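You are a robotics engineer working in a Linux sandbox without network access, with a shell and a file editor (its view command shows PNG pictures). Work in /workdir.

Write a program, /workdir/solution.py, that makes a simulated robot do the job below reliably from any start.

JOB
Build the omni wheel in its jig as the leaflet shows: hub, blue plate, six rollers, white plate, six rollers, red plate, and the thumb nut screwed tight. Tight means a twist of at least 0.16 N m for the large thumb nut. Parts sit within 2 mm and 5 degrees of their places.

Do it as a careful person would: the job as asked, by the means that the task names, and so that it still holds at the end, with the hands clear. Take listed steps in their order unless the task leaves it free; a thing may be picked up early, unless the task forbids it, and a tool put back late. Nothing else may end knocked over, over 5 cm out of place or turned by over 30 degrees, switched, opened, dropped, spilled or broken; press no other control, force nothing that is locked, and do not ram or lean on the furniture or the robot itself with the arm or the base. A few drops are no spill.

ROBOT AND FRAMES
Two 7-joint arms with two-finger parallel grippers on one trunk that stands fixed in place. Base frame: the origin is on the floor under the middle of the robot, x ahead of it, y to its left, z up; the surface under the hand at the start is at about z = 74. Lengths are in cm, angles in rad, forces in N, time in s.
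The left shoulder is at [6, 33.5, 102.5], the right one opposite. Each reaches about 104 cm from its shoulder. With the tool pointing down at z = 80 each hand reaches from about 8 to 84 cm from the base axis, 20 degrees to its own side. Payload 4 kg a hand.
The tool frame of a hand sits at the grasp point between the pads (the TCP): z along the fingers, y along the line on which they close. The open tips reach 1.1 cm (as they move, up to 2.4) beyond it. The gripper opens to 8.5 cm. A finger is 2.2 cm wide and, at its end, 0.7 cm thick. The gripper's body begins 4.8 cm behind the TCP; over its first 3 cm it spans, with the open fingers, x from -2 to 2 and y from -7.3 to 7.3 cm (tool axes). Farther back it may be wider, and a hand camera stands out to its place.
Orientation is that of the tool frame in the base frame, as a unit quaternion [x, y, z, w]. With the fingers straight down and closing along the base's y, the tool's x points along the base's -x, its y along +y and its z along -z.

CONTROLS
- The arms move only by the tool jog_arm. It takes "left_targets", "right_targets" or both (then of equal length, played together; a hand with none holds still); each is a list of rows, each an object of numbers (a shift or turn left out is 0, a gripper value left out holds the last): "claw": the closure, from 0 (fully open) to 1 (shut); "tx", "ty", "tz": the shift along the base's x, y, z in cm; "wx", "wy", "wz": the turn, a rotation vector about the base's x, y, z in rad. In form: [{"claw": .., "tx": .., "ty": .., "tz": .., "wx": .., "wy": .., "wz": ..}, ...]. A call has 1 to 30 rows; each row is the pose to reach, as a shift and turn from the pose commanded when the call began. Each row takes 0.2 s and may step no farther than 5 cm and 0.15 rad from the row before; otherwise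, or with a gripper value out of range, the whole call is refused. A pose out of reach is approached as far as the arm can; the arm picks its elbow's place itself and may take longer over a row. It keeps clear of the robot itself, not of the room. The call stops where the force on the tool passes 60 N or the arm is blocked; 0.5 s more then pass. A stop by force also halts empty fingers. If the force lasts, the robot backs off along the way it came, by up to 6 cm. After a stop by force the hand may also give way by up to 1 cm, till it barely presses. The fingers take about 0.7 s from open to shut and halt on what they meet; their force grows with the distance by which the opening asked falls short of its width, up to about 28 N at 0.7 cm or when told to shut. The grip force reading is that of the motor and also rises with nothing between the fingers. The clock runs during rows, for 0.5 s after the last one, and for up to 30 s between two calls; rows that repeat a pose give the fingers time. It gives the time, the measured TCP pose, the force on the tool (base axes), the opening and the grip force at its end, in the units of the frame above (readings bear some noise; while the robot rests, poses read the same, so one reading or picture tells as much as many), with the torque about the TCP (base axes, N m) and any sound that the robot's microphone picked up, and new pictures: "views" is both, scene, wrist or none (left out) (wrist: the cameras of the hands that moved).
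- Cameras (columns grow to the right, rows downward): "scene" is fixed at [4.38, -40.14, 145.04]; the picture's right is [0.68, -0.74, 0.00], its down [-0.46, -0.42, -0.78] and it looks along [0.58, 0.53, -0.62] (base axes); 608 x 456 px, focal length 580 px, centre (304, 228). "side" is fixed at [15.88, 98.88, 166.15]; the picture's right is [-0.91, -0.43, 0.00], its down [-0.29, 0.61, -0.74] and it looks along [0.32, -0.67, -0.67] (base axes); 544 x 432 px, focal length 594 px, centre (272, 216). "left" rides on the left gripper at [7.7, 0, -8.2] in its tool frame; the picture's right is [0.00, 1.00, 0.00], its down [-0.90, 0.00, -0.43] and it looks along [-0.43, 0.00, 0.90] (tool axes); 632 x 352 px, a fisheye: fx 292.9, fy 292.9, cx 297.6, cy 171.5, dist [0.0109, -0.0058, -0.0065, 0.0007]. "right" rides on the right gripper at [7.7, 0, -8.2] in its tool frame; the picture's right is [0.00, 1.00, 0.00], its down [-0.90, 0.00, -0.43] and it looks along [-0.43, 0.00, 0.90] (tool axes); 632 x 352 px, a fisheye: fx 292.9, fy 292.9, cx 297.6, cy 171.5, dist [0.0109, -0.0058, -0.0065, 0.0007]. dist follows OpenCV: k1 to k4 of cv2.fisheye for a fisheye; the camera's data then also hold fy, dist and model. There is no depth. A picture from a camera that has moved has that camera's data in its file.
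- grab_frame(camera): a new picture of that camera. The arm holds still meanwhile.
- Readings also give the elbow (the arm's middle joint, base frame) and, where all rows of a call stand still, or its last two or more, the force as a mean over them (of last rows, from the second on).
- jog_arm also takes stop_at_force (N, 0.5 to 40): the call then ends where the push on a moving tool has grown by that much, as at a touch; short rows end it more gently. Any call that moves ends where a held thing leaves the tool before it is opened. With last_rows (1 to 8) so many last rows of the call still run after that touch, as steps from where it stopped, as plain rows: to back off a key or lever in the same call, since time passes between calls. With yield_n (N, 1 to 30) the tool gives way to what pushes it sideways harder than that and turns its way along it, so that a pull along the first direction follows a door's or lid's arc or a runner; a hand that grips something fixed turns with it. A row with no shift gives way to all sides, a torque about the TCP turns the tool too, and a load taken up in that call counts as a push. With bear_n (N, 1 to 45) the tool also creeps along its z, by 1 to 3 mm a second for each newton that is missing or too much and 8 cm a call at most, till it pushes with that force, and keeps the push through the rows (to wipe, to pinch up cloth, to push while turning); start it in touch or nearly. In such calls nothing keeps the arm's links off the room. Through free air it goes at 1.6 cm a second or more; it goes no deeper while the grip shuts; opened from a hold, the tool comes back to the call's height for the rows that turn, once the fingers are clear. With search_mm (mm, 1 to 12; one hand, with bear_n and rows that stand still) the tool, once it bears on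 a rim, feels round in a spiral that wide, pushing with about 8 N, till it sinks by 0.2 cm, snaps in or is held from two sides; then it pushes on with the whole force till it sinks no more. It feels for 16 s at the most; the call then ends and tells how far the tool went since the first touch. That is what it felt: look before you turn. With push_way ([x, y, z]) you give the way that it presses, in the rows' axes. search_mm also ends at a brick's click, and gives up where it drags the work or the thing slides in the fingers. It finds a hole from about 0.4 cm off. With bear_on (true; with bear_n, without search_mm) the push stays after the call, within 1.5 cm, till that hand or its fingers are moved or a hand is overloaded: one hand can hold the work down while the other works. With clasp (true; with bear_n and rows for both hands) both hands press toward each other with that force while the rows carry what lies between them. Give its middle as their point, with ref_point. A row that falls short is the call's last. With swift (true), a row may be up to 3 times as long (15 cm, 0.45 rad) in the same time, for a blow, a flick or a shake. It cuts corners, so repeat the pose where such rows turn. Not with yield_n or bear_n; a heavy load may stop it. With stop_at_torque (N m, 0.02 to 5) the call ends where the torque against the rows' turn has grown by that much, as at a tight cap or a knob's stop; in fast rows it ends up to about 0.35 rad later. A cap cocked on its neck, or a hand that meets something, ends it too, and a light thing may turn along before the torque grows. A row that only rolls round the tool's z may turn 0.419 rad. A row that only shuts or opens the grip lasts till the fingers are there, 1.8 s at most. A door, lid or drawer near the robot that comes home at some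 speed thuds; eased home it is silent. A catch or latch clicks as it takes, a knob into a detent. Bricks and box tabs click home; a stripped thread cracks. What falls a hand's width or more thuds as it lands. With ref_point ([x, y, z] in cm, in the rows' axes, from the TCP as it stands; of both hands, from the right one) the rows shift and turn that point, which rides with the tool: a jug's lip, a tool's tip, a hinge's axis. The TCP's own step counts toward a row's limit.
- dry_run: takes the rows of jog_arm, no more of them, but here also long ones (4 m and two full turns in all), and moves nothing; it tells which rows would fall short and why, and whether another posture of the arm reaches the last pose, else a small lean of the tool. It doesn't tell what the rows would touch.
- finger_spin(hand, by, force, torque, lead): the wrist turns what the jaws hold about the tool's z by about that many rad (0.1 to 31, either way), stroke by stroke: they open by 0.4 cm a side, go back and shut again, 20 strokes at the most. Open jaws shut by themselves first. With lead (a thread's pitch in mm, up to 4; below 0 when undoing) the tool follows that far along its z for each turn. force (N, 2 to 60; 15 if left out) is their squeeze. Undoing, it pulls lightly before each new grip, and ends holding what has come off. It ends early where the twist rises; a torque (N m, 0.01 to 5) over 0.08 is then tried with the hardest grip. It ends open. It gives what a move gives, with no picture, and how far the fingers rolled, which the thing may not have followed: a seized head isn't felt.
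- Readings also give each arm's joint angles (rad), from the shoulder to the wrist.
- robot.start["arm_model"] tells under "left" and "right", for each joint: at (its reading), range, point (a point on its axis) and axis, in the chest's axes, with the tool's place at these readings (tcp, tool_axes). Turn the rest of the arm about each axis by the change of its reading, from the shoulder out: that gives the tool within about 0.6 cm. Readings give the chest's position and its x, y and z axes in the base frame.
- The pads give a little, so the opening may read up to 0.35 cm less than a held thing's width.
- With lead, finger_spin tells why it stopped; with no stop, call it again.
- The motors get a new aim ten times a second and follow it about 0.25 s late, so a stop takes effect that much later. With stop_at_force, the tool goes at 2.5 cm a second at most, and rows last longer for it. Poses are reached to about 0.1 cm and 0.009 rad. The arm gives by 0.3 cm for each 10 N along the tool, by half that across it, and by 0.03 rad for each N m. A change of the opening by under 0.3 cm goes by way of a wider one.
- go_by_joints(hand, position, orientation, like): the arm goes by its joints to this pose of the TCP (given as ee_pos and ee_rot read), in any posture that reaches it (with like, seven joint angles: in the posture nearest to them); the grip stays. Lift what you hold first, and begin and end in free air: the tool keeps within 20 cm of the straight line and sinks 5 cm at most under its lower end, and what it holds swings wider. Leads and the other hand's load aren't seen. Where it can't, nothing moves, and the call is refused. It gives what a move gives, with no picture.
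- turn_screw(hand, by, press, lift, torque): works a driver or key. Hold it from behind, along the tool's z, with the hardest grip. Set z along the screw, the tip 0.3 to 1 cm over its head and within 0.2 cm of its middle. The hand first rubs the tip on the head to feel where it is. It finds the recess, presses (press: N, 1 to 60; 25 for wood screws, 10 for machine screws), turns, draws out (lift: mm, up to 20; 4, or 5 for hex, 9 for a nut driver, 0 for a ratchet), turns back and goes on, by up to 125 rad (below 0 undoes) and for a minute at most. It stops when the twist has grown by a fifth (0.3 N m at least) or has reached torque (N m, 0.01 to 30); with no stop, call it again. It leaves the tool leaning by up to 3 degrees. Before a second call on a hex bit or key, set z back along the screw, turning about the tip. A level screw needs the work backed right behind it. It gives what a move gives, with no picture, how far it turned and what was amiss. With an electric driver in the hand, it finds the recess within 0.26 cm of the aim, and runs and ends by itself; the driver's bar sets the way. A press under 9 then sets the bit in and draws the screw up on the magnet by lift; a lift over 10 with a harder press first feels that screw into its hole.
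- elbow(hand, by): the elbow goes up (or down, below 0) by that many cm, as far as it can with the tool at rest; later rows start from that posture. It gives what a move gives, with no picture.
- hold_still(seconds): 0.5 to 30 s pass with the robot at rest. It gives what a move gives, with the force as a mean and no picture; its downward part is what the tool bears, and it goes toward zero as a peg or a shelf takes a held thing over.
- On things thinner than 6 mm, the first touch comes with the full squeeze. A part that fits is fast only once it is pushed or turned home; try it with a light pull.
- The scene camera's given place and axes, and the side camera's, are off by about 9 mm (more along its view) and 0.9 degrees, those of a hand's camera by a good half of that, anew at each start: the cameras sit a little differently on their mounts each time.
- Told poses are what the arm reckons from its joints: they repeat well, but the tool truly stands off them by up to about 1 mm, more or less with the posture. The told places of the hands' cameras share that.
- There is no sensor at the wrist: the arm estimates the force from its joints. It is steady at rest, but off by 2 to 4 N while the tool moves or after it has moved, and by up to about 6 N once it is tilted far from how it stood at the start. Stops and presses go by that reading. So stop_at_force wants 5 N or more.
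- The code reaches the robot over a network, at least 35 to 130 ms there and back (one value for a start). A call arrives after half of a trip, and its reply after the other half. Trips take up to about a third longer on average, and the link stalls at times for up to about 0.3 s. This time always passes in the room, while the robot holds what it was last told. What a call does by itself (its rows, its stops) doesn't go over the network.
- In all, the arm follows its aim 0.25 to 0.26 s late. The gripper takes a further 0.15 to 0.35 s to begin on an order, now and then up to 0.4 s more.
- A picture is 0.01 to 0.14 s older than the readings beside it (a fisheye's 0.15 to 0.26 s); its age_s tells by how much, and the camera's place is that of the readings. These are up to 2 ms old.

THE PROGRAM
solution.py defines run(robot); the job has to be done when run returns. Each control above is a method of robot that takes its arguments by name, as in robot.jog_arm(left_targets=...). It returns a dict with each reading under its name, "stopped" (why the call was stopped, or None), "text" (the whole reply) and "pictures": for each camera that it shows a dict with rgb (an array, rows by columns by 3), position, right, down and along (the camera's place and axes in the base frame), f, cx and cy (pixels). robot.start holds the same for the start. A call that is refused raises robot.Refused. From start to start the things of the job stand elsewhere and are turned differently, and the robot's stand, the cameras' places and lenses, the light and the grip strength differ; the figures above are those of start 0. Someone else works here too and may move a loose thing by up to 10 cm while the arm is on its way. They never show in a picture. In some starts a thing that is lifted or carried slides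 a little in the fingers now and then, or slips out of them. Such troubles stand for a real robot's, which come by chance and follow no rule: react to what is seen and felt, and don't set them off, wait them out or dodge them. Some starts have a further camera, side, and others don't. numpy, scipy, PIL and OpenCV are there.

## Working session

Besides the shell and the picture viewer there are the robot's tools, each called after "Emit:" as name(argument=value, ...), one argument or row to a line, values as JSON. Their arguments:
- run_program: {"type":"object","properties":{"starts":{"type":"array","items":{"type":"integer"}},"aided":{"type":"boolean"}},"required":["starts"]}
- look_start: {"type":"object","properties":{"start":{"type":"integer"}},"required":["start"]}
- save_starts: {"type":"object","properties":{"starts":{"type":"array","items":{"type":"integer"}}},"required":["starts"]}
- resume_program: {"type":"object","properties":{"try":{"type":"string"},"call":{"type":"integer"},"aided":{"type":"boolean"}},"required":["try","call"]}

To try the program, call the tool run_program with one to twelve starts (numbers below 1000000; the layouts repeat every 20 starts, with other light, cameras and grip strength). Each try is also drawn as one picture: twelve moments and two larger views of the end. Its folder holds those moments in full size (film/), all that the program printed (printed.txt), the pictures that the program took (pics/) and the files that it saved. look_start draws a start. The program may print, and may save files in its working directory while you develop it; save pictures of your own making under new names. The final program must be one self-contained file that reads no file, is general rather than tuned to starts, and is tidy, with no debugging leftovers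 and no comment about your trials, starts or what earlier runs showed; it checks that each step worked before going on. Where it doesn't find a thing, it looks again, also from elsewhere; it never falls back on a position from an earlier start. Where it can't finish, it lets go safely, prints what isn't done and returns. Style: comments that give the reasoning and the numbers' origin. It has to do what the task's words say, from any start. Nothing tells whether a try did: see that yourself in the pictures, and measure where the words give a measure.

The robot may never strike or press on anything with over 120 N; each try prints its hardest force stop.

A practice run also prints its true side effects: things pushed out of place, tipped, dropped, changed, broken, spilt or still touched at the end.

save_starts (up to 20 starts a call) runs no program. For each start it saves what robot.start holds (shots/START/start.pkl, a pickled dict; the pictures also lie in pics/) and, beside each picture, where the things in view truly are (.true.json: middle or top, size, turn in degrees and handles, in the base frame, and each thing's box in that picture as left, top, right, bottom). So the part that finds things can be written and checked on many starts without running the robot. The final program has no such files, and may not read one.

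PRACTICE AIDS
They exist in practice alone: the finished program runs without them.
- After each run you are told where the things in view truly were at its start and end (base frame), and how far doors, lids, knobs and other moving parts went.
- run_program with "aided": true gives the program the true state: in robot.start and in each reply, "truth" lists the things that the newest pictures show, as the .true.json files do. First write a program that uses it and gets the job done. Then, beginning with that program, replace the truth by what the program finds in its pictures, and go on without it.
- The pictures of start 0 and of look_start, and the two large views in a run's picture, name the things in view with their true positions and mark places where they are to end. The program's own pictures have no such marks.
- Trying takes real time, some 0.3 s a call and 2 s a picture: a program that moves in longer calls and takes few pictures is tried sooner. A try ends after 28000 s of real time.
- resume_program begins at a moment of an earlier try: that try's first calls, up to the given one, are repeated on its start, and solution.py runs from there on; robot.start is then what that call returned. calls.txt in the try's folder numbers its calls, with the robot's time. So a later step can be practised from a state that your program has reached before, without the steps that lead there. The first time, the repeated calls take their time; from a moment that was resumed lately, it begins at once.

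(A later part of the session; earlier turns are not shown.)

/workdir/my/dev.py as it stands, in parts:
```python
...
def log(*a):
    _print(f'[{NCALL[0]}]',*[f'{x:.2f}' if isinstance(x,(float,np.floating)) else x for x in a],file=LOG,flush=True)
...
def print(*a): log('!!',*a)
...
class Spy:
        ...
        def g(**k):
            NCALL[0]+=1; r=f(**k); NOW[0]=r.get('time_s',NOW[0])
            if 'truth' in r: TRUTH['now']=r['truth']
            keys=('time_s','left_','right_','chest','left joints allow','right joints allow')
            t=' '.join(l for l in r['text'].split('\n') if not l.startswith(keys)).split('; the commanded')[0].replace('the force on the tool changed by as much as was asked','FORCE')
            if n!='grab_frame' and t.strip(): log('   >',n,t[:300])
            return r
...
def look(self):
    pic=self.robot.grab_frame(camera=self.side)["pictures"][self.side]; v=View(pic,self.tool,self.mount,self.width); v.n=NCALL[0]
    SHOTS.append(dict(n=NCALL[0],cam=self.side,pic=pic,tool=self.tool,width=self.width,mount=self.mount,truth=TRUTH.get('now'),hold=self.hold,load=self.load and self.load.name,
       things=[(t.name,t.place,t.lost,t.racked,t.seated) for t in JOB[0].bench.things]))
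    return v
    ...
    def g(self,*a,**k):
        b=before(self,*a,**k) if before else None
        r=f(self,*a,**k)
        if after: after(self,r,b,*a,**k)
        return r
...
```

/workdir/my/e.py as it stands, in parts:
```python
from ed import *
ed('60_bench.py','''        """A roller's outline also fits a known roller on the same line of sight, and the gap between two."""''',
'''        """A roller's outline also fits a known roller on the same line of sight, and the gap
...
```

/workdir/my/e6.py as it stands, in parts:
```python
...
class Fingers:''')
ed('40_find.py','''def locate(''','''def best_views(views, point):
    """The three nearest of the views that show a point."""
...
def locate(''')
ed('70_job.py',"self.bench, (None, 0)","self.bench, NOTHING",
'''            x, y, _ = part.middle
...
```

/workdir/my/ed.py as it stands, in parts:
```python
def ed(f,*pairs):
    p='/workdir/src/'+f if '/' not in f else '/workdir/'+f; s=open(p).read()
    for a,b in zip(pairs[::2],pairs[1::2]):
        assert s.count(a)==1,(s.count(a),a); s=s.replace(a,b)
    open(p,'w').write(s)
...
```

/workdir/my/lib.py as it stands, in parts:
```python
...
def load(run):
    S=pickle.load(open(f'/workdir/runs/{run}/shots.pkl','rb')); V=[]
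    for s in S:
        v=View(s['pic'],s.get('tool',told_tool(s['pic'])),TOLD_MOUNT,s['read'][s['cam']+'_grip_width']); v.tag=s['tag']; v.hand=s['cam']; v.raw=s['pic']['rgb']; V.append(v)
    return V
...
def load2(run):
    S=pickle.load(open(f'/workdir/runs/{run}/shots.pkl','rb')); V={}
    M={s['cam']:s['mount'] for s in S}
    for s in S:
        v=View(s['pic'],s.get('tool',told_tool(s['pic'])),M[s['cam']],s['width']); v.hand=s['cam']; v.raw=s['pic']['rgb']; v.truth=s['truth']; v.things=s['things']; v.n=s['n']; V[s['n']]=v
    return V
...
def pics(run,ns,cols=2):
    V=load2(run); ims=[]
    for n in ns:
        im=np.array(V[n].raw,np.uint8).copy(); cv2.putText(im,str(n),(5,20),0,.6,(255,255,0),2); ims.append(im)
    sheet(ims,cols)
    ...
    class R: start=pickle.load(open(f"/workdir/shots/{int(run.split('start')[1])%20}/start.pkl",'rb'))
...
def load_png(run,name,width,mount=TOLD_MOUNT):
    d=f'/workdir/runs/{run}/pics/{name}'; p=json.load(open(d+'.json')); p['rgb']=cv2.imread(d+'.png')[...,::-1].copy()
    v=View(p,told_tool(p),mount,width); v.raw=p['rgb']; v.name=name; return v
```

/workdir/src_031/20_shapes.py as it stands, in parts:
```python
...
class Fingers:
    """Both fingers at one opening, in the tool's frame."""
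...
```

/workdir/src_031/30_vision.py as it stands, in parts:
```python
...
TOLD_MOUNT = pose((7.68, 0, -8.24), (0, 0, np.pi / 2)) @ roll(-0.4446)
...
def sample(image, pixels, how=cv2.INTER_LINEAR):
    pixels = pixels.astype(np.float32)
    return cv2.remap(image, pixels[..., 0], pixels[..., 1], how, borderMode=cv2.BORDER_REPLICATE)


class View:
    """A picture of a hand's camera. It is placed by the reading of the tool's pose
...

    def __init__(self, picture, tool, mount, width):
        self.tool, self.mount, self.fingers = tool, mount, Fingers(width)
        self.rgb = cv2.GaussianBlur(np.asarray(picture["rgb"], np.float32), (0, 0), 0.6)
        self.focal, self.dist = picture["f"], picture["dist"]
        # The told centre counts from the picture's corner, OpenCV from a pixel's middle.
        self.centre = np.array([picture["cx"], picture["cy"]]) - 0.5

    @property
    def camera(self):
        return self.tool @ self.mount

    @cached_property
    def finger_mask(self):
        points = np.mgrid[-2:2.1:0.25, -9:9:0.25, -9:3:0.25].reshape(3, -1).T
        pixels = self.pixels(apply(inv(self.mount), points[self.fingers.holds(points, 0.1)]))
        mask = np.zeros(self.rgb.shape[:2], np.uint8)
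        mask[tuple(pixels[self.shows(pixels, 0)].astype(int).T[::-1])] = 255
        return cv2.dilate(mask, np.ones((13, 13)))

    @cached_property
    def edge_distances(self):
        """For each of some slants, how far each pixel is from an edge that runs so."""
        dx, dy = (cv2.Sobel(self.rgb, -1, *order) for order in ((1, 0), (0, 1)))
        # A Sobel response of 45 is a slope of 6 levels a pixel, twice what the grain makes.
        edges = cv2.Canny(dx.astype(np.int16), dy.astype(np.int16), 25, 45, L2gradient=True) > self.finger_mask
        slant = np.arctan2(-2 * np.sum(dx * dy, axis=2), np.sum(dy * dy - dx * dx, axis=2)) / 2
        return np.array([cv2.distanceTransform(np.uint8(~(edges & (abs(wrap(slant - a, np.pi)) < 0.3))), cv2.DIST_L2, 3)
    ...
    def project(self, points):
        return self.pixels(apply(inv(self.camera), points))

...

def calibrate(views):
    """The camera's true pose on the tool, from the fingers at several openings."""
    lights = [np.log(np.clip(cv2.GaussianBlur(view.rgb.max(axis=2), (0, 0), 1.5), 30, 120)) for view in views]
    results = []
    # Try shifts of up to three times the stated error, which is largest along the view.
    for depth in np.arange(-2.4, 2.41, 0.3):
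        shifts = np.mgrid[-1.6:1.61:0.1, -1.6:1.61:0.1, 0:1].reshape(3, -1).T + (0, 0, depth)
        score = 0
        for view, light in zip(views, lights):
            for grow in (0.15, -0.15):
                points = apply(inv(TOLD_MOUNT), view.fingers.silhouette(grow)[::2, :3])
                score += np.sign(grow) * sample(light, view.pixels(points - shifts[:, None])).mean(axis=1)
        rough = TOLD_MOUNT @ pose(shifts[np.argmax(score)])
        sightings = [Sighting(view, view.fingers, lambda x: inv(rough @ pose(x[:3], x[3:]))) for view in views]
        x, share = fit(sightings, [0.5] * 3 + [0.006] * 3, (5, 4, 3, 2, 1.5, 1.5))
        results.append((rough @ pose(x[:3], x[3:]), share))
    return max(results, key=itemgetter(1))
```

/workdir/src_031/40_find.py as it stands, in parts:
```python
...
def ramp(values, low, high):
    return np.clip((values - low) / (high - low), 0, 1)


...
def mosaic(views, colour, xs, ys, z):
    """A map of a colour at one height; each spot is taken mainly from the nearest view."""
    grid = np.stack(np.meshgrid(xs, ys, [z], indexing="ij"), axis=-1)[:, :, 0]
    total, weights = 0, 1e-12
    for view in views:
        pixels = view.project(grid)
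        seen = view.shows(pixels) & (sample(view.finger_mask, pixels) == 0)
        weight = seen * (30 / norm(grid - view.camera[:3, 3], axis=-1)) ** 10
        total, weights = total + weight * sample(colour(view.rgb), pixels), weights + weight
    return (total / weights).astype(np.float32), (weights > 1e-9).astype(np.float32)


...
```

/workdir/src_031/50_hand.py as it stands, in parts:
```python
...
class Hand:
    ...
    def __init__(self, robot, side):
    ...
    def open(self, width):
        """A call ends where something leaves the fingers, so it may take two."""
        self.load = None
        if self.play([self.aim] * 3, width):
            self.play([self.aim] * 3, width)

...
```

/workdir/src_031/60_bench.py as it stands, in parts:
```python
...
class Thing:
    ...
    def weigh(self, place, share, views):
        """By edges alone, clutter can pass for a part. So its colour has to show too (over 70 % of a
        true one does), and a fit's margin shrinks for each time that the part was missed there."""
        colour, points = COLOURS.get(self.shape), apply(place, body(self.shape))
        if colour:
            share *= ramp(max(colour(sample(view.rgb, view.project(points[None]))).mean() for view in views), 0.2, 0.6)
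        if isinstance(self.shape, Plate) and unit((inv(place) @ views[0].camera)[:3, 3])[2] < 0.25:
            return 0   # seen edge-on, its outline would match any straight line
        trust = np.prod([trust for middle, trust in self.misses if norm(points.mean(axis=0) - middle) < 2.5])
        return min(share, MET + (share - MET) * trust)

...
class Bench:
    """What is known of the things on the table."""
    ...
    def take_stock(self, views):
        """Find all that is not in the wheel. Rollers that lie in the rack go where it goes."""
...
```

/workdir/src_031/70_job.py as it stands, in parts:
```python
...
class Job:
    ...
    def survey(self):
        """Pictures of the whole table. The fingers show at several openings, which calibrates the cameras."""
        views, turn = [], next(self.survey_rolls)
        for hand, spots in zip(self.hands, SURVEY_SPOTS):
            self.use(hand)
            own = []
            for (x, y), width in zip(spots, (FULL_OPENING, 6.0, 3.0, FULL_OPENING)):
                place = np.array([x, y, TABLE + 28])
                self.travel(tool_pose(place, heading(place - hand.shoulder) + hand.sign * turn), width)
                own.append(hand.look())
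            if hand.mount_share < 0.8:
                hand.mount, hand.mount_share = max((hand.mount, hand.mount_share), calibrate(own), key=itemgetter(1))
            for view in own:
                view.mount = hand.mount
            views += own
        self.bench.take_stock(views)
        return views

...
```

```bash
cd /workdir; cat src/00_head.py src/50_hand.py src/55_handling.py; cat my/u8.py; cat my/mock.py; ls my
```

```text
"""Build the omni wheel in its jig: hub, blue plate, six rollers, white plate,
six rollers, red plate, and the thumb nut screwed tight.

Only the hands' cameras are used. They are calibrated on the fingers that they
show. A thing is first suggested by its colours, then measured by laying a model
of its edges on the pictures. The parts have less play than the arm has error, so
each is measured three times: just before the grip, in the fingers over its seat
in one picture with the wheel, and in its seat after the release.

Job.step does whatever is due from what is known then. So a part that was moved,
slipped out or sits askew is simply looked for, taken and put in again.

Lengths are in cm, angles in rad, forces in N; a pose is a 4 x 4 matrix.
"""
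from bisect import bisect_left
from collections import Counter
from dataclasses import dataclass
from functools import cache, cached_property
from itertools import cycle, islice, pairwise, product
from operator import itemgetter

import cv2
import numpy as np
from numpy.linalg import inv, norm
from scipy.spatial.transform import Rotation

TABLE = 74.0   # the height of its top, as the job states it

# ------------------------------------------------------------------ hands

DOWN = np.diag([-1.0, 1, -1, 1])
FULL_OPENING = 8.53   # as the gripper reads it
# The force reading errs by up to 4 N in motion; this much is a sure touch that harms nothing.
TOUCH = 6.5


class Trouble(Exception):
    """A step did not go as planned; it may be tried again."""


def tool_pose(place, yaw, lean=(0, 0, 0)):
    """The tool pointing down, turned by yaw and then leant by a rotation vector."""
    return pose(place, lean) @ spin(yaw) @ DOWN


def yaw_and_lean(T):
    lean = swing(-UP, T[:3, 2])
    return yaw_of(pose(turn=-lean) @ T @ DOWN), lean


class Hand:
    """One arm with its gripper and camera. tool is its measured pose and aim the commanded
    one; load is the part in the fingers and hold that part's pose in the tool's frame."""
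    # The lengths of the arm's model; the reach leaves the elbow a little bent.
    UPPER_ARM, FOREARM, WRIST, REACH = 42.1, 31.4, 30.95, 72.5

    def __init__(self, robot, side):
        self.robot, self.side = robot, side
        self.sign = 1 if side == "left" else -1
        self.shoulder = np.add(robot.start["chest position"], robot.start["arm_model"][side]["point"][1])
        # Home is 28 cm over the table and far enough out to leave the middle to the other arm.
        self.home = tool_pose((38, 38 * self.sign, 102), 0.5 * self.sign)
        self.mount, self.mount_share = TOLD_MOUNT, 0.0
        self.load = self.hold = None
        self.failed = []
        self.read(robot.start)

    def read(self, reply, aim=None):
        """Take in a reply. The commanded pose isn't told: it is followed from the
        rows, and taken from the measured one wherever a call ended otherwise."""
        turn = Rotation.from_quat(reply[self.side + "_ee_rot"]).as_rotvec()
        self.tool = pose(reply[self.side + "_ee_pos"], turn)
        self.width = reply[self.side + "_grip_width"]
        self.last_joint = reply[self.side + "_joint angles"][6]
        followed = aim is not None and not reply["stopped"] and norm((aim - self.tool)[:3, 3]) < 0.15
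        self.aim = aim if followed else self.tool
        if self.load:
            self.load.place = self.tool @ self.hold
            if self.width < widths(self.load, self.hold)[0] - 0.6:   # the pads give by 0.35 at most
                self.load.lost, self.load = True, None
                raise Trouble("it slipped out of the fingers")
        return reply

    def arm(self, T):
        """From the shoulder to the wrist."""
        return apply(T, (0, 0, -self.WRIST)) - self.shoulder

    def wrist_joints(self, T):
        """The last three joints with the elbow straight up. The last one, the roll, is
        counted from 0 to 2 pi: its range ends where the camera faces the shoulder."""
        arm = self.arm(T)
        far = norm(arm)
        cosine = (far ** 2 + self.FOREARM ** 2 - self.UPPER_ARM ** 2) / (2 * far * self.FOREARM)
        forearm = spin(heading(arm)) @ pitch(np.arccos(np.clip(cosine, -1, 1)) - np.arcsin(arm[2] / far))
        R = forearm[:3, :3].T @ T[:3, :3]
        return (np.arctan2(R[1, 2], -R[2, 2]), np.arccos(R[0, 2]),
                self.sign * np.arctan2(-R[0, 1], -R[0, 0]) % (2 * np.pi))

    def roll(self, T):
        return self.wrist_joints(T)[2]

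    def reaches(self, T):
        """Is the wrist in reach, ahead of the trunk, not straight and well within the model's ranges?
        It and the tool also keep 18 cm from the other hand's home, and off poses that have failed."""
        arm = self.arm(T)
        beyond = max(-self.sign * y for y in (T[1, 3], self.shoulder[1] + arm[1]))
        if (not 28 < norm(arm) < self.REACH or arm[0] < 16 or beyond > 20
                or any(norm(T - failed) < 0.4 for failed in self.failed)):
            return False
        swivel, bend, rolled = self.wrist_joints(T)
        return abs(swivel) < 1.6 and 0.4 < bend < 1.95 and 0.15 < rolled < 2 * np.pi - 0.5

    def lined_up(self, T):
        """Is the tool turned like T, and over it or behind it?"""
        off = inv(self.aim) @ T
        return np.trace(off) > 3.96 and min(apart(self.aim, T), norm(off[:2, 3])) < 1.2 and off[2, 3] < 8

    def way(self, A, B, step):
        """Poses from A to B that keep under a row's 0.15 rad and within the last joint's range."""
        (yaw, lean), (last_yaw, last_lean) = yaw_and_lean(A), yaw_and_lean(B)
        turn = self.sign * (self.roll(B) - self.roll(A)) + heading(self.arm(B)) - heading(self.arm(A))
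        turn += wrap(last_yaw - yaw - turn)
        shift, tip = (B - A)[:3, 3], last_lean - lean
        count = int(max(norm(shift) / step, np.hypot(turn, norm(tip)) / 0.12)) + 1
        return [tool_pose(A[:3, 3] + k * shift, yaw + k * turn, lean + k * tip)
                for k in np.arange(1, count + 1) / count]

    def play(self, poses, width=None, **options):
        """Go through poses, one a row; tells why that stopped, if it did."""
        claw = {} if width is None else {"claw": float(np.clip(1 - width / FULL_OPENING, 0, 1))}
        for start in range(0, len(poses), 24):
            batch = poses[start:start + 24]
            steps = [np.r_[(T - self.aim)[:3, 3], turn_of(T @ inv(self.aim))].tolist() for T in batch]
            rows = [dict(zip(("tx", "ty", "tz", "wx", "wy", "wz"), step), **claw) for step in steps]
            reply = self.read(self.robot.jog_arm(**{self.side + "_targets": rows}, **options), batch[-1])
            if reply["stopped"]:
                return reply["stopped"]
        return None

    def move(self, *goals, step=3.5, **options):
        """Go straight through some goals; two more rows let the arm come to rest."""
        poses = [T for A, B in zip((self.aim, *goals), goals) for T in self.way(A, B, step)]
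        return self.play(poses + poses[-1:] * 2, **options)

    def settle(self, goal):
        """The arm stops up to a millimetre beside its aim. Nudge the aim till the miss
        across the tool is a third of that, content with a little less at each try."""
        for allowed in np.linspace(0.025, 0.06, 10):
            miss = (goal - self.tool)[:3, 3]
            if norm(miss * (1, 1, 0.3)) < allowed:
                break
            self.play([pose(0.6 * miss) @ self.aim])
        self.aim = goal

    def pinch(self, width):
        """Do the fingers shut on something so wide? Their tips advance meanwhile, so that is guarded like
        a move. A call also ends where the first pad to touch pushes the part; only a second stop counts."""
        stopped = all(self.play([self.aim] * 3, 0, stop_at_force=3 * TOUCH) for _ in range(2))
        return not stopped and abs(self.width - width) < 0.35

    def open(self, width):
        """A call ends where something leaves the fingers, so it may take two."""
        self.load = None
        if self.play([self.aim] * 3, width):
            self.play([self.aim] * 3, width)

    def unwind(self):
        """Roll to the middle of the last joint's range."""
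        angles = np.linspace(0, -self.sign * self.last_joint, int(abs(self.last_joint) / 0.14) + 2)
        self.play([self.aim @ spin(angle) for angle in (*angles[1:], angles[-1], angles[-1])])

    def look(self):
        picture = self.robot.grab_frame(camera=self.side)["pictures"][self.side]
        return View(picture, self.tool, self.mount, self.width)

    def unfold(self):
        """Go home in the posture that reaches() is about: elbow up and out, wrist bent down."""
        like = [-0.15 * self.sign, 0.1, 0.0, 1.9, 0.0, 1.15, 2.7]
        self.read(self.robot.go_by_joints(hand=self.side, position=self.home[:3, 3].tolist(), like=like,
                                          orientation=Rotation.from_matrix(self.home[:3, :3]).as_quat().tolist()))


# -------------------------------------------------- how parts are handled

# Fingers that are so much wider than a part just clear it, and need the least room beside it.
SNUG = 0.8


@dataclass
class Handling:
    width: float        # between the pads
    room: float         # how much wider the fingers open on the way to the part
    pinch: np.ndarray   # the pinched spot in the part's frame, with y across the pads
    depths: tuple       # how far the tips may pass that spot, the best first
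    twins: list         # turns that leave the part as it is
    leans: tuple        # of the tool about the line on which it closes
    seat_lean: float    # the most that the tool may lean when it puts the part in
    height: float       # of the part's origin over that of its base in the wheel
    lead: float         # how far over its seat the part meets the first rim
    rests: tuple        # tilts at which it may be set down, the best first


def turns(count):
    return [spin(2 * np.pi * k / count) for k in range(count)]


def either_way(*values):
    return (0, *(side * value for value in values for side in (1, -1)))


def plate_handling(plate, height):
    """Plates are held in two opposite notches, with the tips just short of the underside."""
    return Handling(width=2 * Plate.NOTCH, room=2.9, pinch=spin(np.pi / 2),
                    depths=(plate.star - 0.12, plate.star - 0.4),
                    twins=turns(6), leans=either_way(0.05, 0.1, 0.2), seat_lean=0.2,
                    height=height, lead=HUB.SHOULDER + plate.thick - height, rests=(0,))


HANDLING = {
    HUB: Handling(width=1.9, room=2.7, pinch=level(0, 0, 3.5, np.pi / 2), depths=(0.9,),
                  twins=turns(6), leans=either_way(0.1, 0.2, 0.35, 0.5), seat_lean=0.4,
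                  height=0.1, lead=0.9, rests=(0, HUB.LYING)),
    BLUE: plate_handling(BLUE, HUB.SEAT + BLUE.thick),
    WHITE: plate_handling(WHITE, HUB.SEAT + BLUE.thick + WHITE.thick),
    RED: plate_handling(RED, HUB.SEAT + BLUE.thick + WHITE.thick + RED.thick),
    # A roller is held by the very tips, so that it enters its pocket ahead of the fingers.
    ROLLER: Handling(width=2.15, room=1.25, pinch=rise(0), depths=(0.5, 0.25, 0.0, -0.2),
                     twins=[end @ roll(angle) for angle in either_way(0.1, 0.2, 0.35, 0.5) for end in turns(2)],
                     leans=either_way(0.1, 0.2, 0.4, 0.7, 1.0), seat_lean=0.3,
                     height=-0.3, lead=1.15, rests=(0, 0.6)),
    # The nut rights itself from 0.6 rad; from upside down it takes two grips, with a rest on its rim.
    NUT: Handling(width=3.15, room=2.05, pinch=rise(-NUT.DISC / 2), depths=(0.45, 0.2, 0.0),
                  twins=turns(12), leans=either_way(*np.arange(0.1, 0.75, 0.1)), seat_lean=0.08,
                  height=HUB.TOP - HUB.SHOULDER + NUT.HIGH, lead=0.0, rests=(0, 0.6, np.pi / 2)),
}
# How far a fit may take a part from where it is expected, along and about its own
# axes; 0.001 marks a turn that can't be seen or can't happen. A loose part is free,
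# a held one is lined up by the pads, a seated one has only the play of its seat.
PLATES = dict.fromkeys((BLUE, WHITE, RED), LOOSE)
FREE = {**PLATES, HUB: (0.5, 0.5, 0.5, 0.05, 0.05, 0.3),
        ROLLER: (0.5, 0.5, 0.6, 0.001, 0.1, 0.2), NUT: (0.5, 0.5, 0.6, 0.15, 0.15, 0.001)}
HELD = {**PLATES, HUB: (0.2, 0.2, 0.2, 0.01, 0.01, 0.001),
        ROLLER: (0.4, 0.03, 0.12, 0.001, 0.02, 0.01), NUT: (0.2, 0.2, 0.2, 0.02, 0.02, 0.001)}
SEATED = {**PLATES, HUB: (0.1, 0.1, 0.3, 0.02, 0.02, 0.01),
          ROLLER: (0.05, 0.2, 0.05, 0.001, 0.02, 0.05), NUT: FREE[NUT]}


def end_on(part, hold):
    """Is it a roller that is held by the ends of its pin?"""
    return part.shape is ROLLER and abs(hold[1, 0]) > 0.7


def widths(part, hold):
    """The fingers' opening on a part that they hold so, and on the way to it."""
    how = HANDLING[part.shape]
    width = 2 * ROLLER.PIN_END if end_on(part, hold) else how.width
    return width, width + how.room


def ways_to_hold(part):
    """Each way is a price, the part's pose in the tool's frame, the fingers'
    opening on the way to it and the tool poses that take it so."""
    how, place, tilt = HANDLING[part.shape], part.place, tilt_of(part.place)
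    toppled = part.shape in (HUB, NUT) and tilt > 0.9
    ways = list(product(enumerate(how.depths), [0], how.leans, [how.pinch]))
    if toppled:
        # From above, with the pads' middle or corner. The turn that rights the part
        # is shared between the lean at the grip and that at the release.
        ways += product(enumerate((0.45, 0.2, 0.0)), either_way(0.8), either_way(0.25, 0.5, 0.7, 0.87),
                        [how.pinch @ pitch(tilt) @ end for end in turns(2)])
    if toppled or part.shape is NUT:
        place = place @ spin(heading(place[2]) - yaw_of(how.pinch))   # the first twin then closes level
    if part.shape is ROLLER:
        # One that has no room at its middle is taken near an end, or by its pin's ends.
        ways += product(enumerate(how.depths[:3]), [0], how.leans, [level(x, 0, 0) for x in (0.9, -0.9, 1.9, -1.9)])
        ways += product(enumerate(how.depths[:2]), [0], [0], [spin(np.pi / 2)])
    for (rank, depth), aside, lean, pinch in ways:
        width, opening = widths(part, inv(pinch))
        grip = pinch @ pitch(lean) @ level(aside, 0, Fingers.reach(width) - depth) @ DOWN
        price, grips = 2 * rank + 4 * abs(aside) + 6 * abs(pinch[0, 3]), [place @ twin @ grip for twin in how.twins]
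        yield price, inv(grip), opening, grips
        if part.shape not in PLATES:
            # A snug opening pays where it gains room. Each miss swaps the preference: something unseen may be near.
            yield price + 0.7 * (-1) ** len(part.misses), inv(grip), width + SNUG, grips


from lib import *
import sys
for run in sys.argv[1:]:
    V=list(load2(run).values()); b=Bench()
    for t,q in zip(b.things,V[7].things): _,t.place,t.lost,t.racked,t.seated=q
    old=b.hub.place; b.hub.lost=True; T,sh=b.spot(b.hub,V[:7])
    was=[l for l in open(f'/workdir/runs/{run}/log.txt') if 'spot hub' in l][0].split()[4]
    print(run[-3:],was,'->',round(sh,2),round(10*norm((T-old)[:3,3]),1),end='mm; ')
import sys,os,time,pickle
from lib import *
import known,tr
LEAF=pickle.load(open('/workdir/my/leaf.pkl','rb'))
def layout(i):
    t=tr.truth(i); W={}; r=np.radians
    J=known.JIG[i]; W['jig']=level(*J,74.4,np.pi/2); W['leaflet']=LEAF.get(i,level(J[0]+25,J[1]-5,74))
    for n,k,sh,o in (('blue plate','lower plate',BLUE,0),('white plate','middle plate',WHITE,30),('red plate','upper plate',RED,30)): W[n]=level(*t[k]['centre'][:2],76+sh.thick,r(t[k]['yaw']+o))
    y=r(t['upper plate']['yaw']+90); W['tray']=level(*t['upper plate']['centre'][:2],75,y)@level(-6.8,6.8,0,np.pi/2)
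    W['rack']=level(*np.mean([q['centre'] for q in t['rollers']],0)[:2],76.25,r(t['rollers'][0]['yaw']+90))
    for k,s in enumerate(RACK.slots): W[f'roller {k+1}']=W['rack']@s
    h=t['hex hub']; W['hub']=level(*h['centre'],r(h['yaw']))@rise(-3.2)
    if i==10: W['hub']=level(*h['centre'],r(101))@pitch(r(99))@rise(-3.2)
    n=np.add(known.NUT[i],(1,.5)); z=75.3+(i in(7,8,17))+.4*(i==0); W['thumb nut']=level(*n,z)
    if i==9: W['thumb nut']=level(73,41,z)
    if i==11: W['thumb nut']=level(91.5,24.5,z)
    if i==18: W['thumb nut']=level(64.38,43.59,75.66,r(25))@pitch(r(43))
    return W
class Refused(Exception): pass
class Fake:
    Refused=Refused
    def __init__(s,i,W=None):
        st=pickle.load(open(f'/workdir/shots/{i}/start.pkl','rb')); s.W=W or layout(i); s.t=0; s.n=0; s.pics=0
        s.T={h:pose(st[h+'_ee_pos'])@DOWN for h in('left','right')}; s.w=dict(left=8.53,right=8.53); s.held={}; s.start=st; s.spun=0; s.notes=[]
    def rep(s,stopped=None):
        s.n+=1; r=dict(stopped=stopped,text='',time_s=s.t)
        for h,T in s.T.items(): r.update({h+'_ee_pos':T[:3,3].copy(),h+'_ee_rot':Rotation.from_matrix(T[:3,:3]).as_quat(),h+'_grip_width':s.w[h],h+'_joint angles':[0]*6+[np.pi-[x for x in s.job.hands if x.side==h][0].roll(T)]})
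        return r
    def go_by_joints(s,hand,position,orientation,like): s.T[hand]=pose(position,Rotation.from_quat(orientation).as_rotvec()); return s.rep()
    def finger_spin(s,hand,**k):
        s.spun+=1; s.t+=20; T=s.W['thumb nut']; T[2,3]=max(81.4,T[2,3]-.29); return s.rep('the twist at the wrist rose to the torque asked for' if s.spun>2 else None)
    def jog_arm(s,left_targets=None,right_targets=None,**k):
        h='left' if left_targets else 'right'; rows=left_targets or right_targets; T0=s.T[h]; H=[x for x in s.job.hands if x.side==h][0]; assert len(rows)<=30
        s.t+=.65+.2*len(rows); shape={t.name:t.shape for t in s.job.bench.things}
        for r in rows:
            T=pose(turn=[r['wx'],r['wy'],r['wz']])@T0; T[:3,3]=T0[:3,3]+[r['tx'],r['ty'],r['tz']]; A=s.T[h]
            assert norm((T-A)[:3,3])<=5 and norm(turn_of(T@inv(A)))<=.15,('row',norm(turn_of(T@inv(A))))
            if norm(H.arm(T))>73.3: s.notes.append(f'far{norm(H.arm(T)):.1f}')
            if abs(H.roll(T)-H.roll(A))>1: s.notes.append('ROLL')
            if h in s.held:
                n,hold=s.held[h]; Q=T@hold; sh=shape[n]; low=apply(Q,body(sh))[:,2].min()+.04
                if 'stop_at_force' in k and (low<73.99 or n=='thumb nut' and apart(Q,s.W['jig'])<1 and low<80.89): return s.rep('force')
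                s.W[n]=Q
            s.T[h]=T
            if 'claw' in r:
                w=8.53*(1-r['claw'])
                if w<.1 and h not in s.held:
                    p=apply(T,(0,0,1.8)); n=min((t.name for t in s.job.bench.things[4:]),key=lambda n:norm(apply(s.W[n],HANDLING[shape[n]].pinch[:3,3])-p))
                    s.held[h]=n,inv(T)@s.W[n]; s.w[h]=widths(Thing(n,shape[n]),s.held[h][1])[0]
                    lean=np.degrees(tilt_of(T@DOWN))
                    if lean>1 or (h=='right')!=n.startswith('roll'): s.notes.append(f'{n}:{h[0]}{lean:.0f}')
                elif w>=.1:
                    s.w[h]=w
                    if h in s.held:
                        n=s.held.pop(h)[0]
                        if apart(s.W[n],s.W['jig'])>7: 
                            Q=s.W[n]; t=tilt_of(Q); s.notes.append(f'aside{np.degrees(tilt_of(T@DOWN)):.0f}/t{np.degrees(t):.0f}')
                            if t<1 or shape[n] is ROLLER: s.W[n]=level(*Q[:2,3],74+{HUB:0,NUT:1.3,ROLLER:1.085}.get(shape[n],getattr(shape[n],'thick',0)),yaw_of(Q))
                        elif n.startswith('roll'): s.W[n][2,3]=76.5 if s.W[n][2,3]<78 else 78.9; s.W[n]=levelled(s.W[n])
        return s.rep()
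def play(i,W=None):
    R=Fake(i,W); t=time.time()
    class V:
        def __init__(s,h): s.tool=R.T[h.side]; R.pics+=1
    Hand.look=lambda h:V(h); globals_=run.__globals__; globals_['calibrate']=lambda v:(TOLD_MOUNT,1)
    def measure(b,th,views,guesses,*a,**k):
        tw=[np.eye(4)] if th.shape not in HANDLING else HANDLING[th.shape].twins
        T=min((R.W[th.name]@w for w in tw),key=lambda T:norm(T-guesses[0])); return (T,.9) if norm((T-guesses[0])[:3,3])<1.2 else (guesses[0],.2)
    Bench.measure=measure; Bench.spot=lambda b,th,*a,**k:(R.W[th.name].copy(),.9)
    if not hasattr(Job,'_i'): Job._i=Job.__init__
    def init(j,r): Job._i(j,r); r.job=j
    Job.__init__=init
    out=[]; globals_['print']=lambda *a:out.append(str(a[0]))
    run(R); globals_.pop('print')
    print(i,f'{R.t:.0f}s calls{R.n} pics{R.pics} cpu{time.time()-t:.0f}',*dict.fromkeys(R.notes),*[o for o in dict.fromkeys(out) if 'is built' not in o])
if __name__=='__main__':
    for i in map(int,sys.argv[1:]) if sys.argv[1:] else range(20): play(i)
a.png
b.png
base_x.py
build.sh
c.png
c1.py
cal.pkl
cam.py
d1.py
d2.py
d3.py
d90.py
dev.py
drops.pkl
e.py
e1.py
e2.py
e3.py
e4.py
e5.py
e6.py
e7.py
ed.py
ends.py
f1.py
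f1_0.pkl
f1_1.pkl
f2.pkl
f2.py
f3.py
fit.py
found.pkl
found2.pkl
g1.py
g2.py
g3.py
g4.py
g5.py
g6.py
h1.py
h2.py
head.py
held.pkl
k1.py
k2.py
k3.py
k4.py
k5.py
known.py
leaf.pkl
lib.py
mock.py
mock_after.txt
mock_before.txt
mont.py
n1.py
n2.py
n3.py
n4.py
nt.py
nutcol.pkl
o0
o1
o1.py
o_h.txt
o_n.txt
o_r.txt
p1.py
p2.py
p3.py
p4.py
r1.py
r2.py
r2_0.pkl
r2_1.pkl
r3.py
r4.py
s1.py
s2.py
s3.py
scenes0.png
scenes1.png
seq.py
sm.sh
st.py
stress.py
stress2.py
stress3.py
stress4.py
t1.py
t2.py
t3.py
t4.py
t5.py
t6.py
t7.py
t8.py
t9.py
tq.py
tq2.py
tqp.py
tr.py
u1.pkl
u1.py
u2.pkl
u2.py
u3.py
u4.py
u5.pkl
u5.py
u6.py
u7.py
u8.py
u9.pkl
u9.py
w1.py
x0.npy
x1.py
x2.py
x3.py
x4.py
```

```bash
cd /workdir/my; cat u9.py; python - <<'E'
import pickle,numpy as np
d=pickle.load(open('u9.pkl','rb'))
print(type(d), len(d))
it=list(d.items()) if isinstance(d,dict) else d
print(it[:3])
E
python - <<'E'
from lib import *
V=load2('032_start208'); ns=list(V)[:7]; print(ns,[V[n].hand for n in ns]); pics('032_start208',ns[1:7],2)
E
```

```text
import glob,cv2,numpy as np,pickle
np.set_printoptions(suppress=True,precision=2,linewidth=170)
R={}
for d in sorted(glob.glob('/workdir/runs/0*')):
    n=int(d.split('/')[-1][:3]); st=d.split('start')[1]
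    if n<9 or n in(12,16,22,23,29,31): continue
    for h,c in(('right',3),('left',4)):
        ps=sorted(glob.glob(f'{d}/pics/*_{h}.png'))[1:1+c]
        if len(ps)<c or (st,h) in R: continue
        R[st,h]=d.split('/')[-1],np.median([cv2.imread(p)[:220:4,100:500:4,::-1] for p in ps],axis=(0,1,2))
pickle.dump(R,open('/workdir/my/u9.pkl','wb'))
M=np.array([m for _,m in R.values()]); K=list(R); print(len(M),np.median(M,0))
for nm,x in(('r/g',M[:,0]/M[:,1]),('b/g',M[:,2]/M[:,1]),('g',M[:,1])):
    o=np.argsort(x); print(nm,np.percentile(x,[0,2,10,50,90,98,100]),[R[K[i]][0][:3]+'/'+K[i][0]+K[i][1][0] for i in(*o[:3],*o[-3:])])
# the start pictures of all four cameras: more draws of the cast
X=[]
for p in glob.glob('/workdir/runs/*/pics/000_[lr]*.png')+glob.glob('/workdir/shots/*/pics/000_[lr]*.png'):
    m=np.median(cv2.imread(p)[:220:4,100:500:4,::-1],axis=(0,1)); X.append((round(m[0]/m[1],2),round(m[2]/m[1],2),m[1]))
X=np.array(sorted(set(X))); print(len(X)); print(np.percentile(X,[0,1,50,99,100],axis=0).T)
<class 'dict'> 262
[(('13', 'right'), ('009_start13', array([193., 156., 115.]))), (('13', 'left'), ('009_start13', array([175., 145., 111.]))), (('14', 'right'), ('009_start14', array([157., 123.,  87.])))]
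[4, 6, 8, 11, 13, 15, 17] ['right', 'right', 'right', 'left', 'left', 'left', 'left']
```

View /workdir/my/a.png

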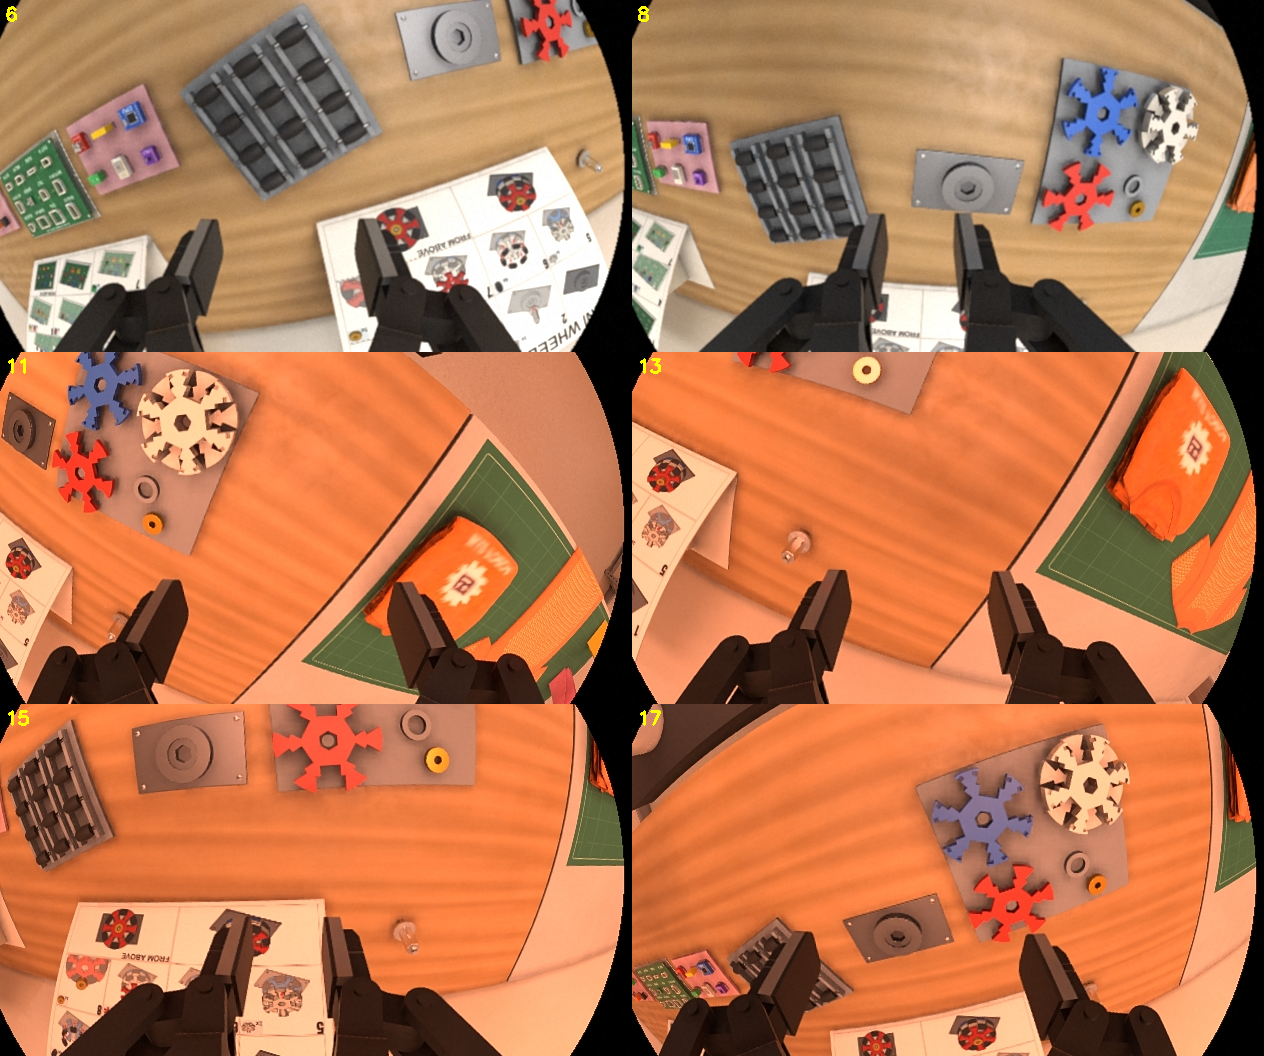

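```bash
cd /workdir/my; nproc; python - <<'E'
from ed import *
ed('30_vision.py',
'''    def __init__(self, picture, tool, mount, width):
        self.tool, self.mount, self.fingers = tool, mount, Fingers(width)
''','''    def __init__(self, picture, tool, mount, gains, width):
        self.tool, self.mount, self.gains, self.fingers = tool, mount, gains, Fingers(width)
''',
'''    @cached_property
    def finger_mask(self):''','''    @cached_property
    def balanced(self):
        """The picture without the camera's colour cast. A clipped channel stays the strongest."""
        rgb = np.float32(self.rgb * self.gains)
        return np.where(self.rgb > 250, rgb.max(axis=2, keepdims=True), rgb)

    @cached_property
    def finger_mask(self):''',
'''def calibrate(views):''','''def white_balance(views):
    """Gains that undo a camera's colour cast. Over the fingers the views mostly show the
    table, whose wood has a quarter more red than green and a quarter less blue."""
    wood = np.median([view.rgb[:220, 100:500] for view in views], axis=(0, 1, 2)) + 1
    return (1.25, 1, 0.75) * (wood[1] / wood)


def calibrate(views):''')
ed('40_find.py','sample(colour(view.rgb), pixels)','sample(colour(view.balanced), pixels)')
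ed('60_bench.py','''            share *= ramp(max(colour(sample(view.rgb, view.project(points[None]))).mean() for view in views), 0.2, 0.6)
''','''            shown = max(colour(sample(view.balanced, view.project(points[None]))).mean() for view in views)
            share *= ramp(shown, 0.2, 0.6)
''')
ed('50_hand.py','''        self.mount, self.mount_share = TOLD_MOUNT, 0.0
''','''        self.mount, self.mount_share, self.gains = TOLD_MOUNT, 0.0, np.ones(3)
''','View(picture, self.tool, self.mount, self.width)','View(picture, self.tool, self.mount, self.gains, self.width)')
ed('70_job.py','''            if hand.mount_share < 0.8:
''','''            if not hand.mount_share:
                hand.gains = white_balance(own)
            if hand.mount_share < 0.8:
''','''                view.mount = hand.mount
''','''                view.mount, view.gains = hand.mount, hand.gains
''')
E
sed -i 's/v=View(pic,self.tool,self.mount,self.width)/v=View(pic,self.tool,self.mount,self.gains,self.width)/' dev.py
sed -i "s/M\[s\['cam'\]\],s\['width'\])/M[s['cam']],np.ones(3),s['width'])/; s/v=View(p,told_tool(p),mount,width)/v=View(p,told_tool(p),mount,np.ones(3),width)/" lib.py
sed -i "s/globals_\['calibrate'\]=lambda v:(TOLD_MOUNT,1)/globals_['calibrate']=lambda v:(TOLD_MOUNT,1); globals_['white_balance']=lambda v:np.ones(3)/" mock.py
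grep -n "View(" *.py | cut -c1-160; ls ../runs/*/shots.pkl | wc -l; ls -d ../runs/* | cut -c9-11 | uniq -c | tr '\n' ' '
cat > v1.py <<'E'
from lib import *
import sys,time
def stock(V):
    b=Bench(); R={}; f=Bench.spot
    def sp(self,t,v): r=f(self,t,v); R[t.name]=r; return r
    Bench.spot=sp; b.take_stock(V); Bench.spot=f; return R
for run in sys.argv[1:]:
    t=time.time(); V=list(load2(run).values())[:7]; A=stock(V); G=[]
    for h in('right','left'):
        own=[v for v in V if v.hand==h]; g=white_balance(own); G+=[g[0],g[2]]
        for v in own: v.gains=g; del v.balanced
    B=stock(V)
    print(run[-3:],np.round(G,2),*[f'{k}:{A[k][1]:.2f}>{B[k][1]:.2f}'+('' if A[k][0] is None or B[k][0] is None else f'/{10*norm((A[k][0]-B[k][0])[:3,3]):.0f}mm') for k in A if abs(A[k][1]-B[k][1])>.06 or B[k][1]<.58 or norm((A[k][0]-B[k][0])[:3,3])>.25],f'{time.time()-t:.0f}s',flush=True)
E
python v1.py 032_start208 032_start210
```

```text
2
dev.py:26:    pic=self.robot.grab_frame(camera=self.side)["pictures"][self.side]; v=View(pic,self.tool,self.mount,self.gains,self.width); v.n=NCALL[0]
h1.py:9:            v=View(s['pic'],s['mount'],s['width']); sh=SH[s['load'][:3]]
h2.py:10:    v=View(s['pic'],s['mount'],s['width']); T=v.tool@s['hold']
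k5.py:7:        place=[t[1] for t in s['things'] if t[0]==s['load']][0]; T=place@inv(s['hold']); v=View(s['pic'],TOLD_MOUNT,8)
lib.py:9:        v=View(s['pic'],s.get('tool',told_tool(s['pic'])),TOLD_MOUNT,s['read'][s['cam']+'_grip_width']); v.tag=s['tag']; v.hand=s['cam']; v.raw=s['pic'
lib.py:31:        v=View(s['pic'],s.get('tool',told_tool(s['pic'])),M[s['cam']],np.ones(3),s['width']); v.hand=s['cam']; v.raw=s['pic']['rgb']; v.truth=s['truth
lib.py:59:    v=View(p,told_tool(p),mount,np.ones(3),width); v.raw=p['rgb']; v.name=name; return v
r1.py:8:                v=View(s['pic'],M[s['cam']],s['width']); v.raw=s['pic']['rgb']; b=Bench()
w1.py:11:    V=[View(s['pic'],M[s['cam']],s['width']) for s in S[:7]]
147
      1 002       1 003      10 004       3 005       1 006       8 007      12 008      10 009       8 010      10 011       1 012      12 013      10 014      10 015       1 016      10 017       8 018      10 019      10 020       6 021       1 022       2 023       8 026      10 027      10 028       1 029      10 030       1 031       8 032 208 [1.   1.01 0.66 1.37] jig:0.37>0.92/298mm tray:0.39>0.83/821mm hub:0.35>0.76/467mm 29s
210 [1.03 0.95 1.01 0.95] 27s
```

```bash
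cd /workdir/my; python - <<'E'
import pickle,numpy as np,os
d=pickle.load(open('u9.pkl','rb')); S={}
for (st,h),(run,m) in d.items():
    if os.path.exists(f'../runs/{run}/shots.pkl') and st!='208': S[run]=max(S.get(run,0),abs(np.log(m[0]/m[1]/1.25))+abs(np.log(m[2]/m[1]/.75)))
o=sorted(S,key=S.get,reverse=True)[:36]; print(len(S),[round(S[k],2) for k in o])
open('o0','w').write(' '.join(o[::2])); open('o1','w').write(' '.join(o[1::2]))
E
export OMP_NUM_THREADS=1 OPENBLAS_NUM_THREADS=1
(python v1.py $(cat o0) > v1_0.txt 2>&1 &) ; (python v1.py $(cat o1) > v1_1.txt 2>&1 &)
grep -n '!!' ../runs/032_start212/log.txt | cut -c1-150 | head -60
```

```text
90 [np.float64(0.22), np.float64(0.18), np.float64(0.18), np.float64(0.18), np.float64(0.17), np.float64(0.17), np.float64(0.16), np.float64(0.16), np.float64(0.16), np.float64(0.16), np.float64(0.16), np.float64(0.15), np.float64(0.14), np.float64(0.14), np.float64(0.14), np.float64(0.14), np.float64(0.13), np.float64(0.13), np.float64(0.13), np.float64(0.13), np.float64(0.13), np.float64(0.12), np.float64(0.12), np.float64(0.12), np.float64(0.11), np.float64(0.11), np.float64(0.11), np.float64(0.1), np.float64(0.1), np.float64(0.1), np.float64(0.1), np.float64(0.1), np.float64(0.1), np.float64(0.1), np.float64(0.1), np.float64(0.09)]
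17:[27] !! hub: it slipped out of the fingers
28:[48] !! blue plate: it slipped out of the fingers
93:[154] !! roller 6: it slipped out of the fingers
107:[180] !! roller 6: it is not where it was
130:[231] !! roller 6: no hand can get at it
147:[257] !! white plate: it slipped out of the fingers
194:[352] !! roller 11: the grip missed
205:[370] !! roller 11: it is not where it was
219:[393] !! roller 11: the grip missed
227:[406] !! roller 11: the grip missed
235:[419] !! roller 11: the grip missed
257:[469] !! roller 11: the grip missed
277:[511] !! roller 11: it is not where it was
297:[561] !! roller 11: it is not where it was
317:[604] !! roller 11: it is not where it was
339:[654] !! roller 11: the grip missed
359:[696] !! roller 11: it is not where it was
379:[743] !! roller 11: it is not where it was
401:[789] !! roller 11: the grip missed
423:[841] !! roller 11: the grip missed
443:[883] !! roller 11: it is not where it was
461:[926] !! Not done: roller 11, roller 12, roller 6, red plate, thumb nut, tightening, straightening
```

```bash
cd /workdir/my; sed -n '86,131p;183,260p' ../runs/032_start212/log.txt | grep -v -e settle -e 'spot [ljrtbwh]' | cut -c1-150
```

```text
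[147] check roller 5 True 0.95 (-0.0,-0.2,0.4)mm(-0.0,-0.4,-0.3) err(0,-1,-0) tt90 twist0.3
[147] == ['roller 6'] 304s
[149] refine roller 6 0.72 (67.37,-29.92,76.26) y66.5 t0.0 err(-0,-0,1) tt90
[149] grip right lean0 roll2.0 hold(-0.00,0.00,1.86)
[151] width 2.12
[151] == ['roller 6'] 315s
[152] DROP roller 6 6 16 (64.44,-22.76,79.80) y-137.5 t0.2
[154] !! roller 6: it slipped out of the fingers
[154] == ['roller 6'] 320s
[160] spot_fallen roller 6 True 0.56 (68.05,-32.64,77.47) y161.1 t141.2 err(49,-45,13) tt90
[175] survey [np.float64(0.93), np.float64(0.94)]
[175] spot_fallen roller 6 True 0.68 (59.78,-19.71,78.84) y66.7 t7.0 err(-15,10,26) tt90
[175] check roller 6 False 0.68 (5.8,-95.1,23.6)mm(0.0,7.4,67.4) err(44,-27,-0) tt90 twist0.3
[175] == ['roller 6'] 394s
[180] refine roller 6 0.32 (60.40,-19.57,79.25) y62.2 t6.0 err(-15,10,26) tt90
[180] !! roller 6: it is not where it was
[180] == ['roller 6'] 433s
[186] spot_fallen roller 6 True 0.57 (67.61,-32.48,77.38) y162.2 t116.6 err(45,-44,12) tt90
[203] survey [np.float64(0.93), np.float64(0.94)]
[203] spot_fallen roller 6 True 0.57 (69.17,-26.43,79.90) y157.8 t94.8 err(-5,-21,37) tt90
[222] survey [np.float64(0.93), np.float64(0.94)]
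[222] spot_fallen roller 6 True 0.80 (71.90,-25.27,76.88) y63.4 t55.8 err(-21,9,7) tt90
[222] check roller 6 False 0.80 (127.9,-148.7,4.1)mm(40.8,41.3,52.4) err(44,-27,-0) tt90 twist0.3
[222] == ['roller 6'] 594s
[227] refine roller 6 0.64 (72.09,-25.36,76.39) y66.6 t10.4 err(-19,8,2) tt90
[231] refine roller 6 0.54 (72.08,-25.21,75.33) y66.5 t3.3 err(-19,10,-9) tt90
[231] !! roller 6: no hand can get at it
[231] == ['roller 7'] 627s
[329] grip right lean11 roll2.3 hold(-0.00,0.00,2.36)
[331] width 2.07
[331] == ['roller 10'] 811s
[333] held 0.97 (0.0,0.0,-0.3) (-0.0,-0.2,0.6) err(-0,-0,-0) tt90 base 0.98
[344] insert True (0.3,-0.0,3.3) lean0
[347] check roller 10 True 0.76 (0.4,0.5,0.3)mm(0.0,-0.2,0.3) err(-0,0,-0) tt90 twist0.1
[347] == ['roller 11'] 830s
[349] refine roller 11 0.66 (65.37,-22.51,76.25) y68.3 t0.0 err(-0,-0,1) tt90
[349] grip right lean0 roll2.1 hold(-0.00,0.00,1.86)
[350]    > jog_arm stopped in row 7 (right hand): FORCE
[352] !! roller 11: the grip missed
[352] == ['roller 11'] 839s
[367] survey [np.float64(0.93), np.float64(0.94)]
[367] check roller 11 False 0.66 (-140.6,67.5,-26.3)mm(0.0,0.0,-80.5) err(-25,7,24) tt90 twist0.1
[367] == ['roller 11'] 866s
[370] refine roller 11 0.17 (69.41,-24.69,76.25) y66.7 t0.0 err(42,-19,0) tt90
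[370] !! roller 11: it is not where it was
[370] == ['roller 11'] 882s
[385] survey [np.float64(0.93), np.float64(0.94)]
[385] spot_fallen roller 11 True 0.79 (61.27,-20.76,76.23) y-113.9 t7.9 err(-0,-1,0) tt90
[385] check roller 11 False 0.79 (96.5,-73.8,-26.4)mm(2.9,-8.1,-82.4) err(-25,7,24) tt90 twist0.1
[385] == ['roller 11'] 910s
[390] refine roller 11 0.65 (61.35,-20.69,76.37) y-113.8 t1.1 err(1,0,2) tt90
[390] grip right lean0 roll2.2 hold(-0.00,0.00,1.86)
[391]    > jog_arm stopped in row 7 (right hand): FORCE
[393] !! roller 11: the grip missed
[393] == ['roller 11'] 955s
[399] spot_fallen roller 11 True 0.68 (61.28,-20.78,76.15) y-113.9 t0.9 err(-0,-1,-0) tt90
[399] check roller 11 False 0.68 (96.7,-73.9,-27.3)mm(0.6,0.7,-82.8) err(-25,7,24) tt90 twist0.1
[399] == ['roller 11'] 970s
[403] refine roller 11 0.68 (61.31,-20.80,76.21) y-113.4 t1.7 err(0,-1,0) tt90
[403] grip right lean0 roll5.3 hold(-0.00,0.00,1.86)
[404]    > jog_arm stopped in row 7 (right hand): FORCE
[406] !! roller 11: the grip missed
[406] == ['roller 11'] 1012s
[412] spot_fallen roller 11 True 0.65 (61.26,-20.79,76.14) y66.1 t97.0 err(-0,-1,-1) tt90
[412] check roller 11 False 0.65 (-96.6,74.0,-27.3)mm(-78.4,68.4,-61.2) err(-25,7,24) tt90 twist0.1
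[412] == ['roller 11'] 1026s
[416] refine roller 11 0.65 (61.31,-20.76,76.28) y64.9 t0.9 err(0,-1,1) tt90
[416] grip right lean11 roll2.1 hold(-0.00,0.00,1.86)
[417]    > jog_arm stopped in row 6 (right hand): FORCE
[419] !! roller 11: the grip missed
[419] == ['roller 11'] 1069s
[425] spot_fallen roller 11 True 0.60 (61.27,-20.78,76.15) y-113.9 t122.4 err(-0,-1,-0) tt90
[442] survey [np.float64(0.93), np.float64(0.94)]
[442] spot_fallen roller 11 True 0.60 (61.34,-20.86,76.04) y70.6 t15.0 err(0,-2,-2) tt90
[461] survey [np.float64(0.93), np.float64(0.94)]
[461] spot_fallen roller 11 True 0.66 (61.33,-20.76,76.32) y66.4 t15.9 err(0,-1,1) tt90
[461] check roller 11 False 0.66 (-97.0,73.4,-25.6)mm(13.6,-10.8,-82.0) err(-25,7,24) tt90 twist0.1
[461] == ['roller 11'] 1229s
[466] refine roller 11 0.75 (61.34,-20.69,76.35) y66.0 t1.8 err(0,0,2) tt90
[466] grip right lean0 roll2.2 hold(-0.00,0.00,2.36)
[467]    > jog_arm stopped in row 8 (right hand): FORCE
[469] !! roller 11: the grip missed
[469] == ['roller 11'] 1276s
[475] spot_fallen roller 11 True 0.61 (68.58,-32.97,77.24) y-13.7 t116.2 err(32,-105,10) tt90
```

```bash
cd /workdir/my; python - <<'E'
from lib import *
pics('032_start212',[156,158,160,349,395,397],2)
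E
cat v1_0.txt v1_1.txt
```

```text
(no output)
```

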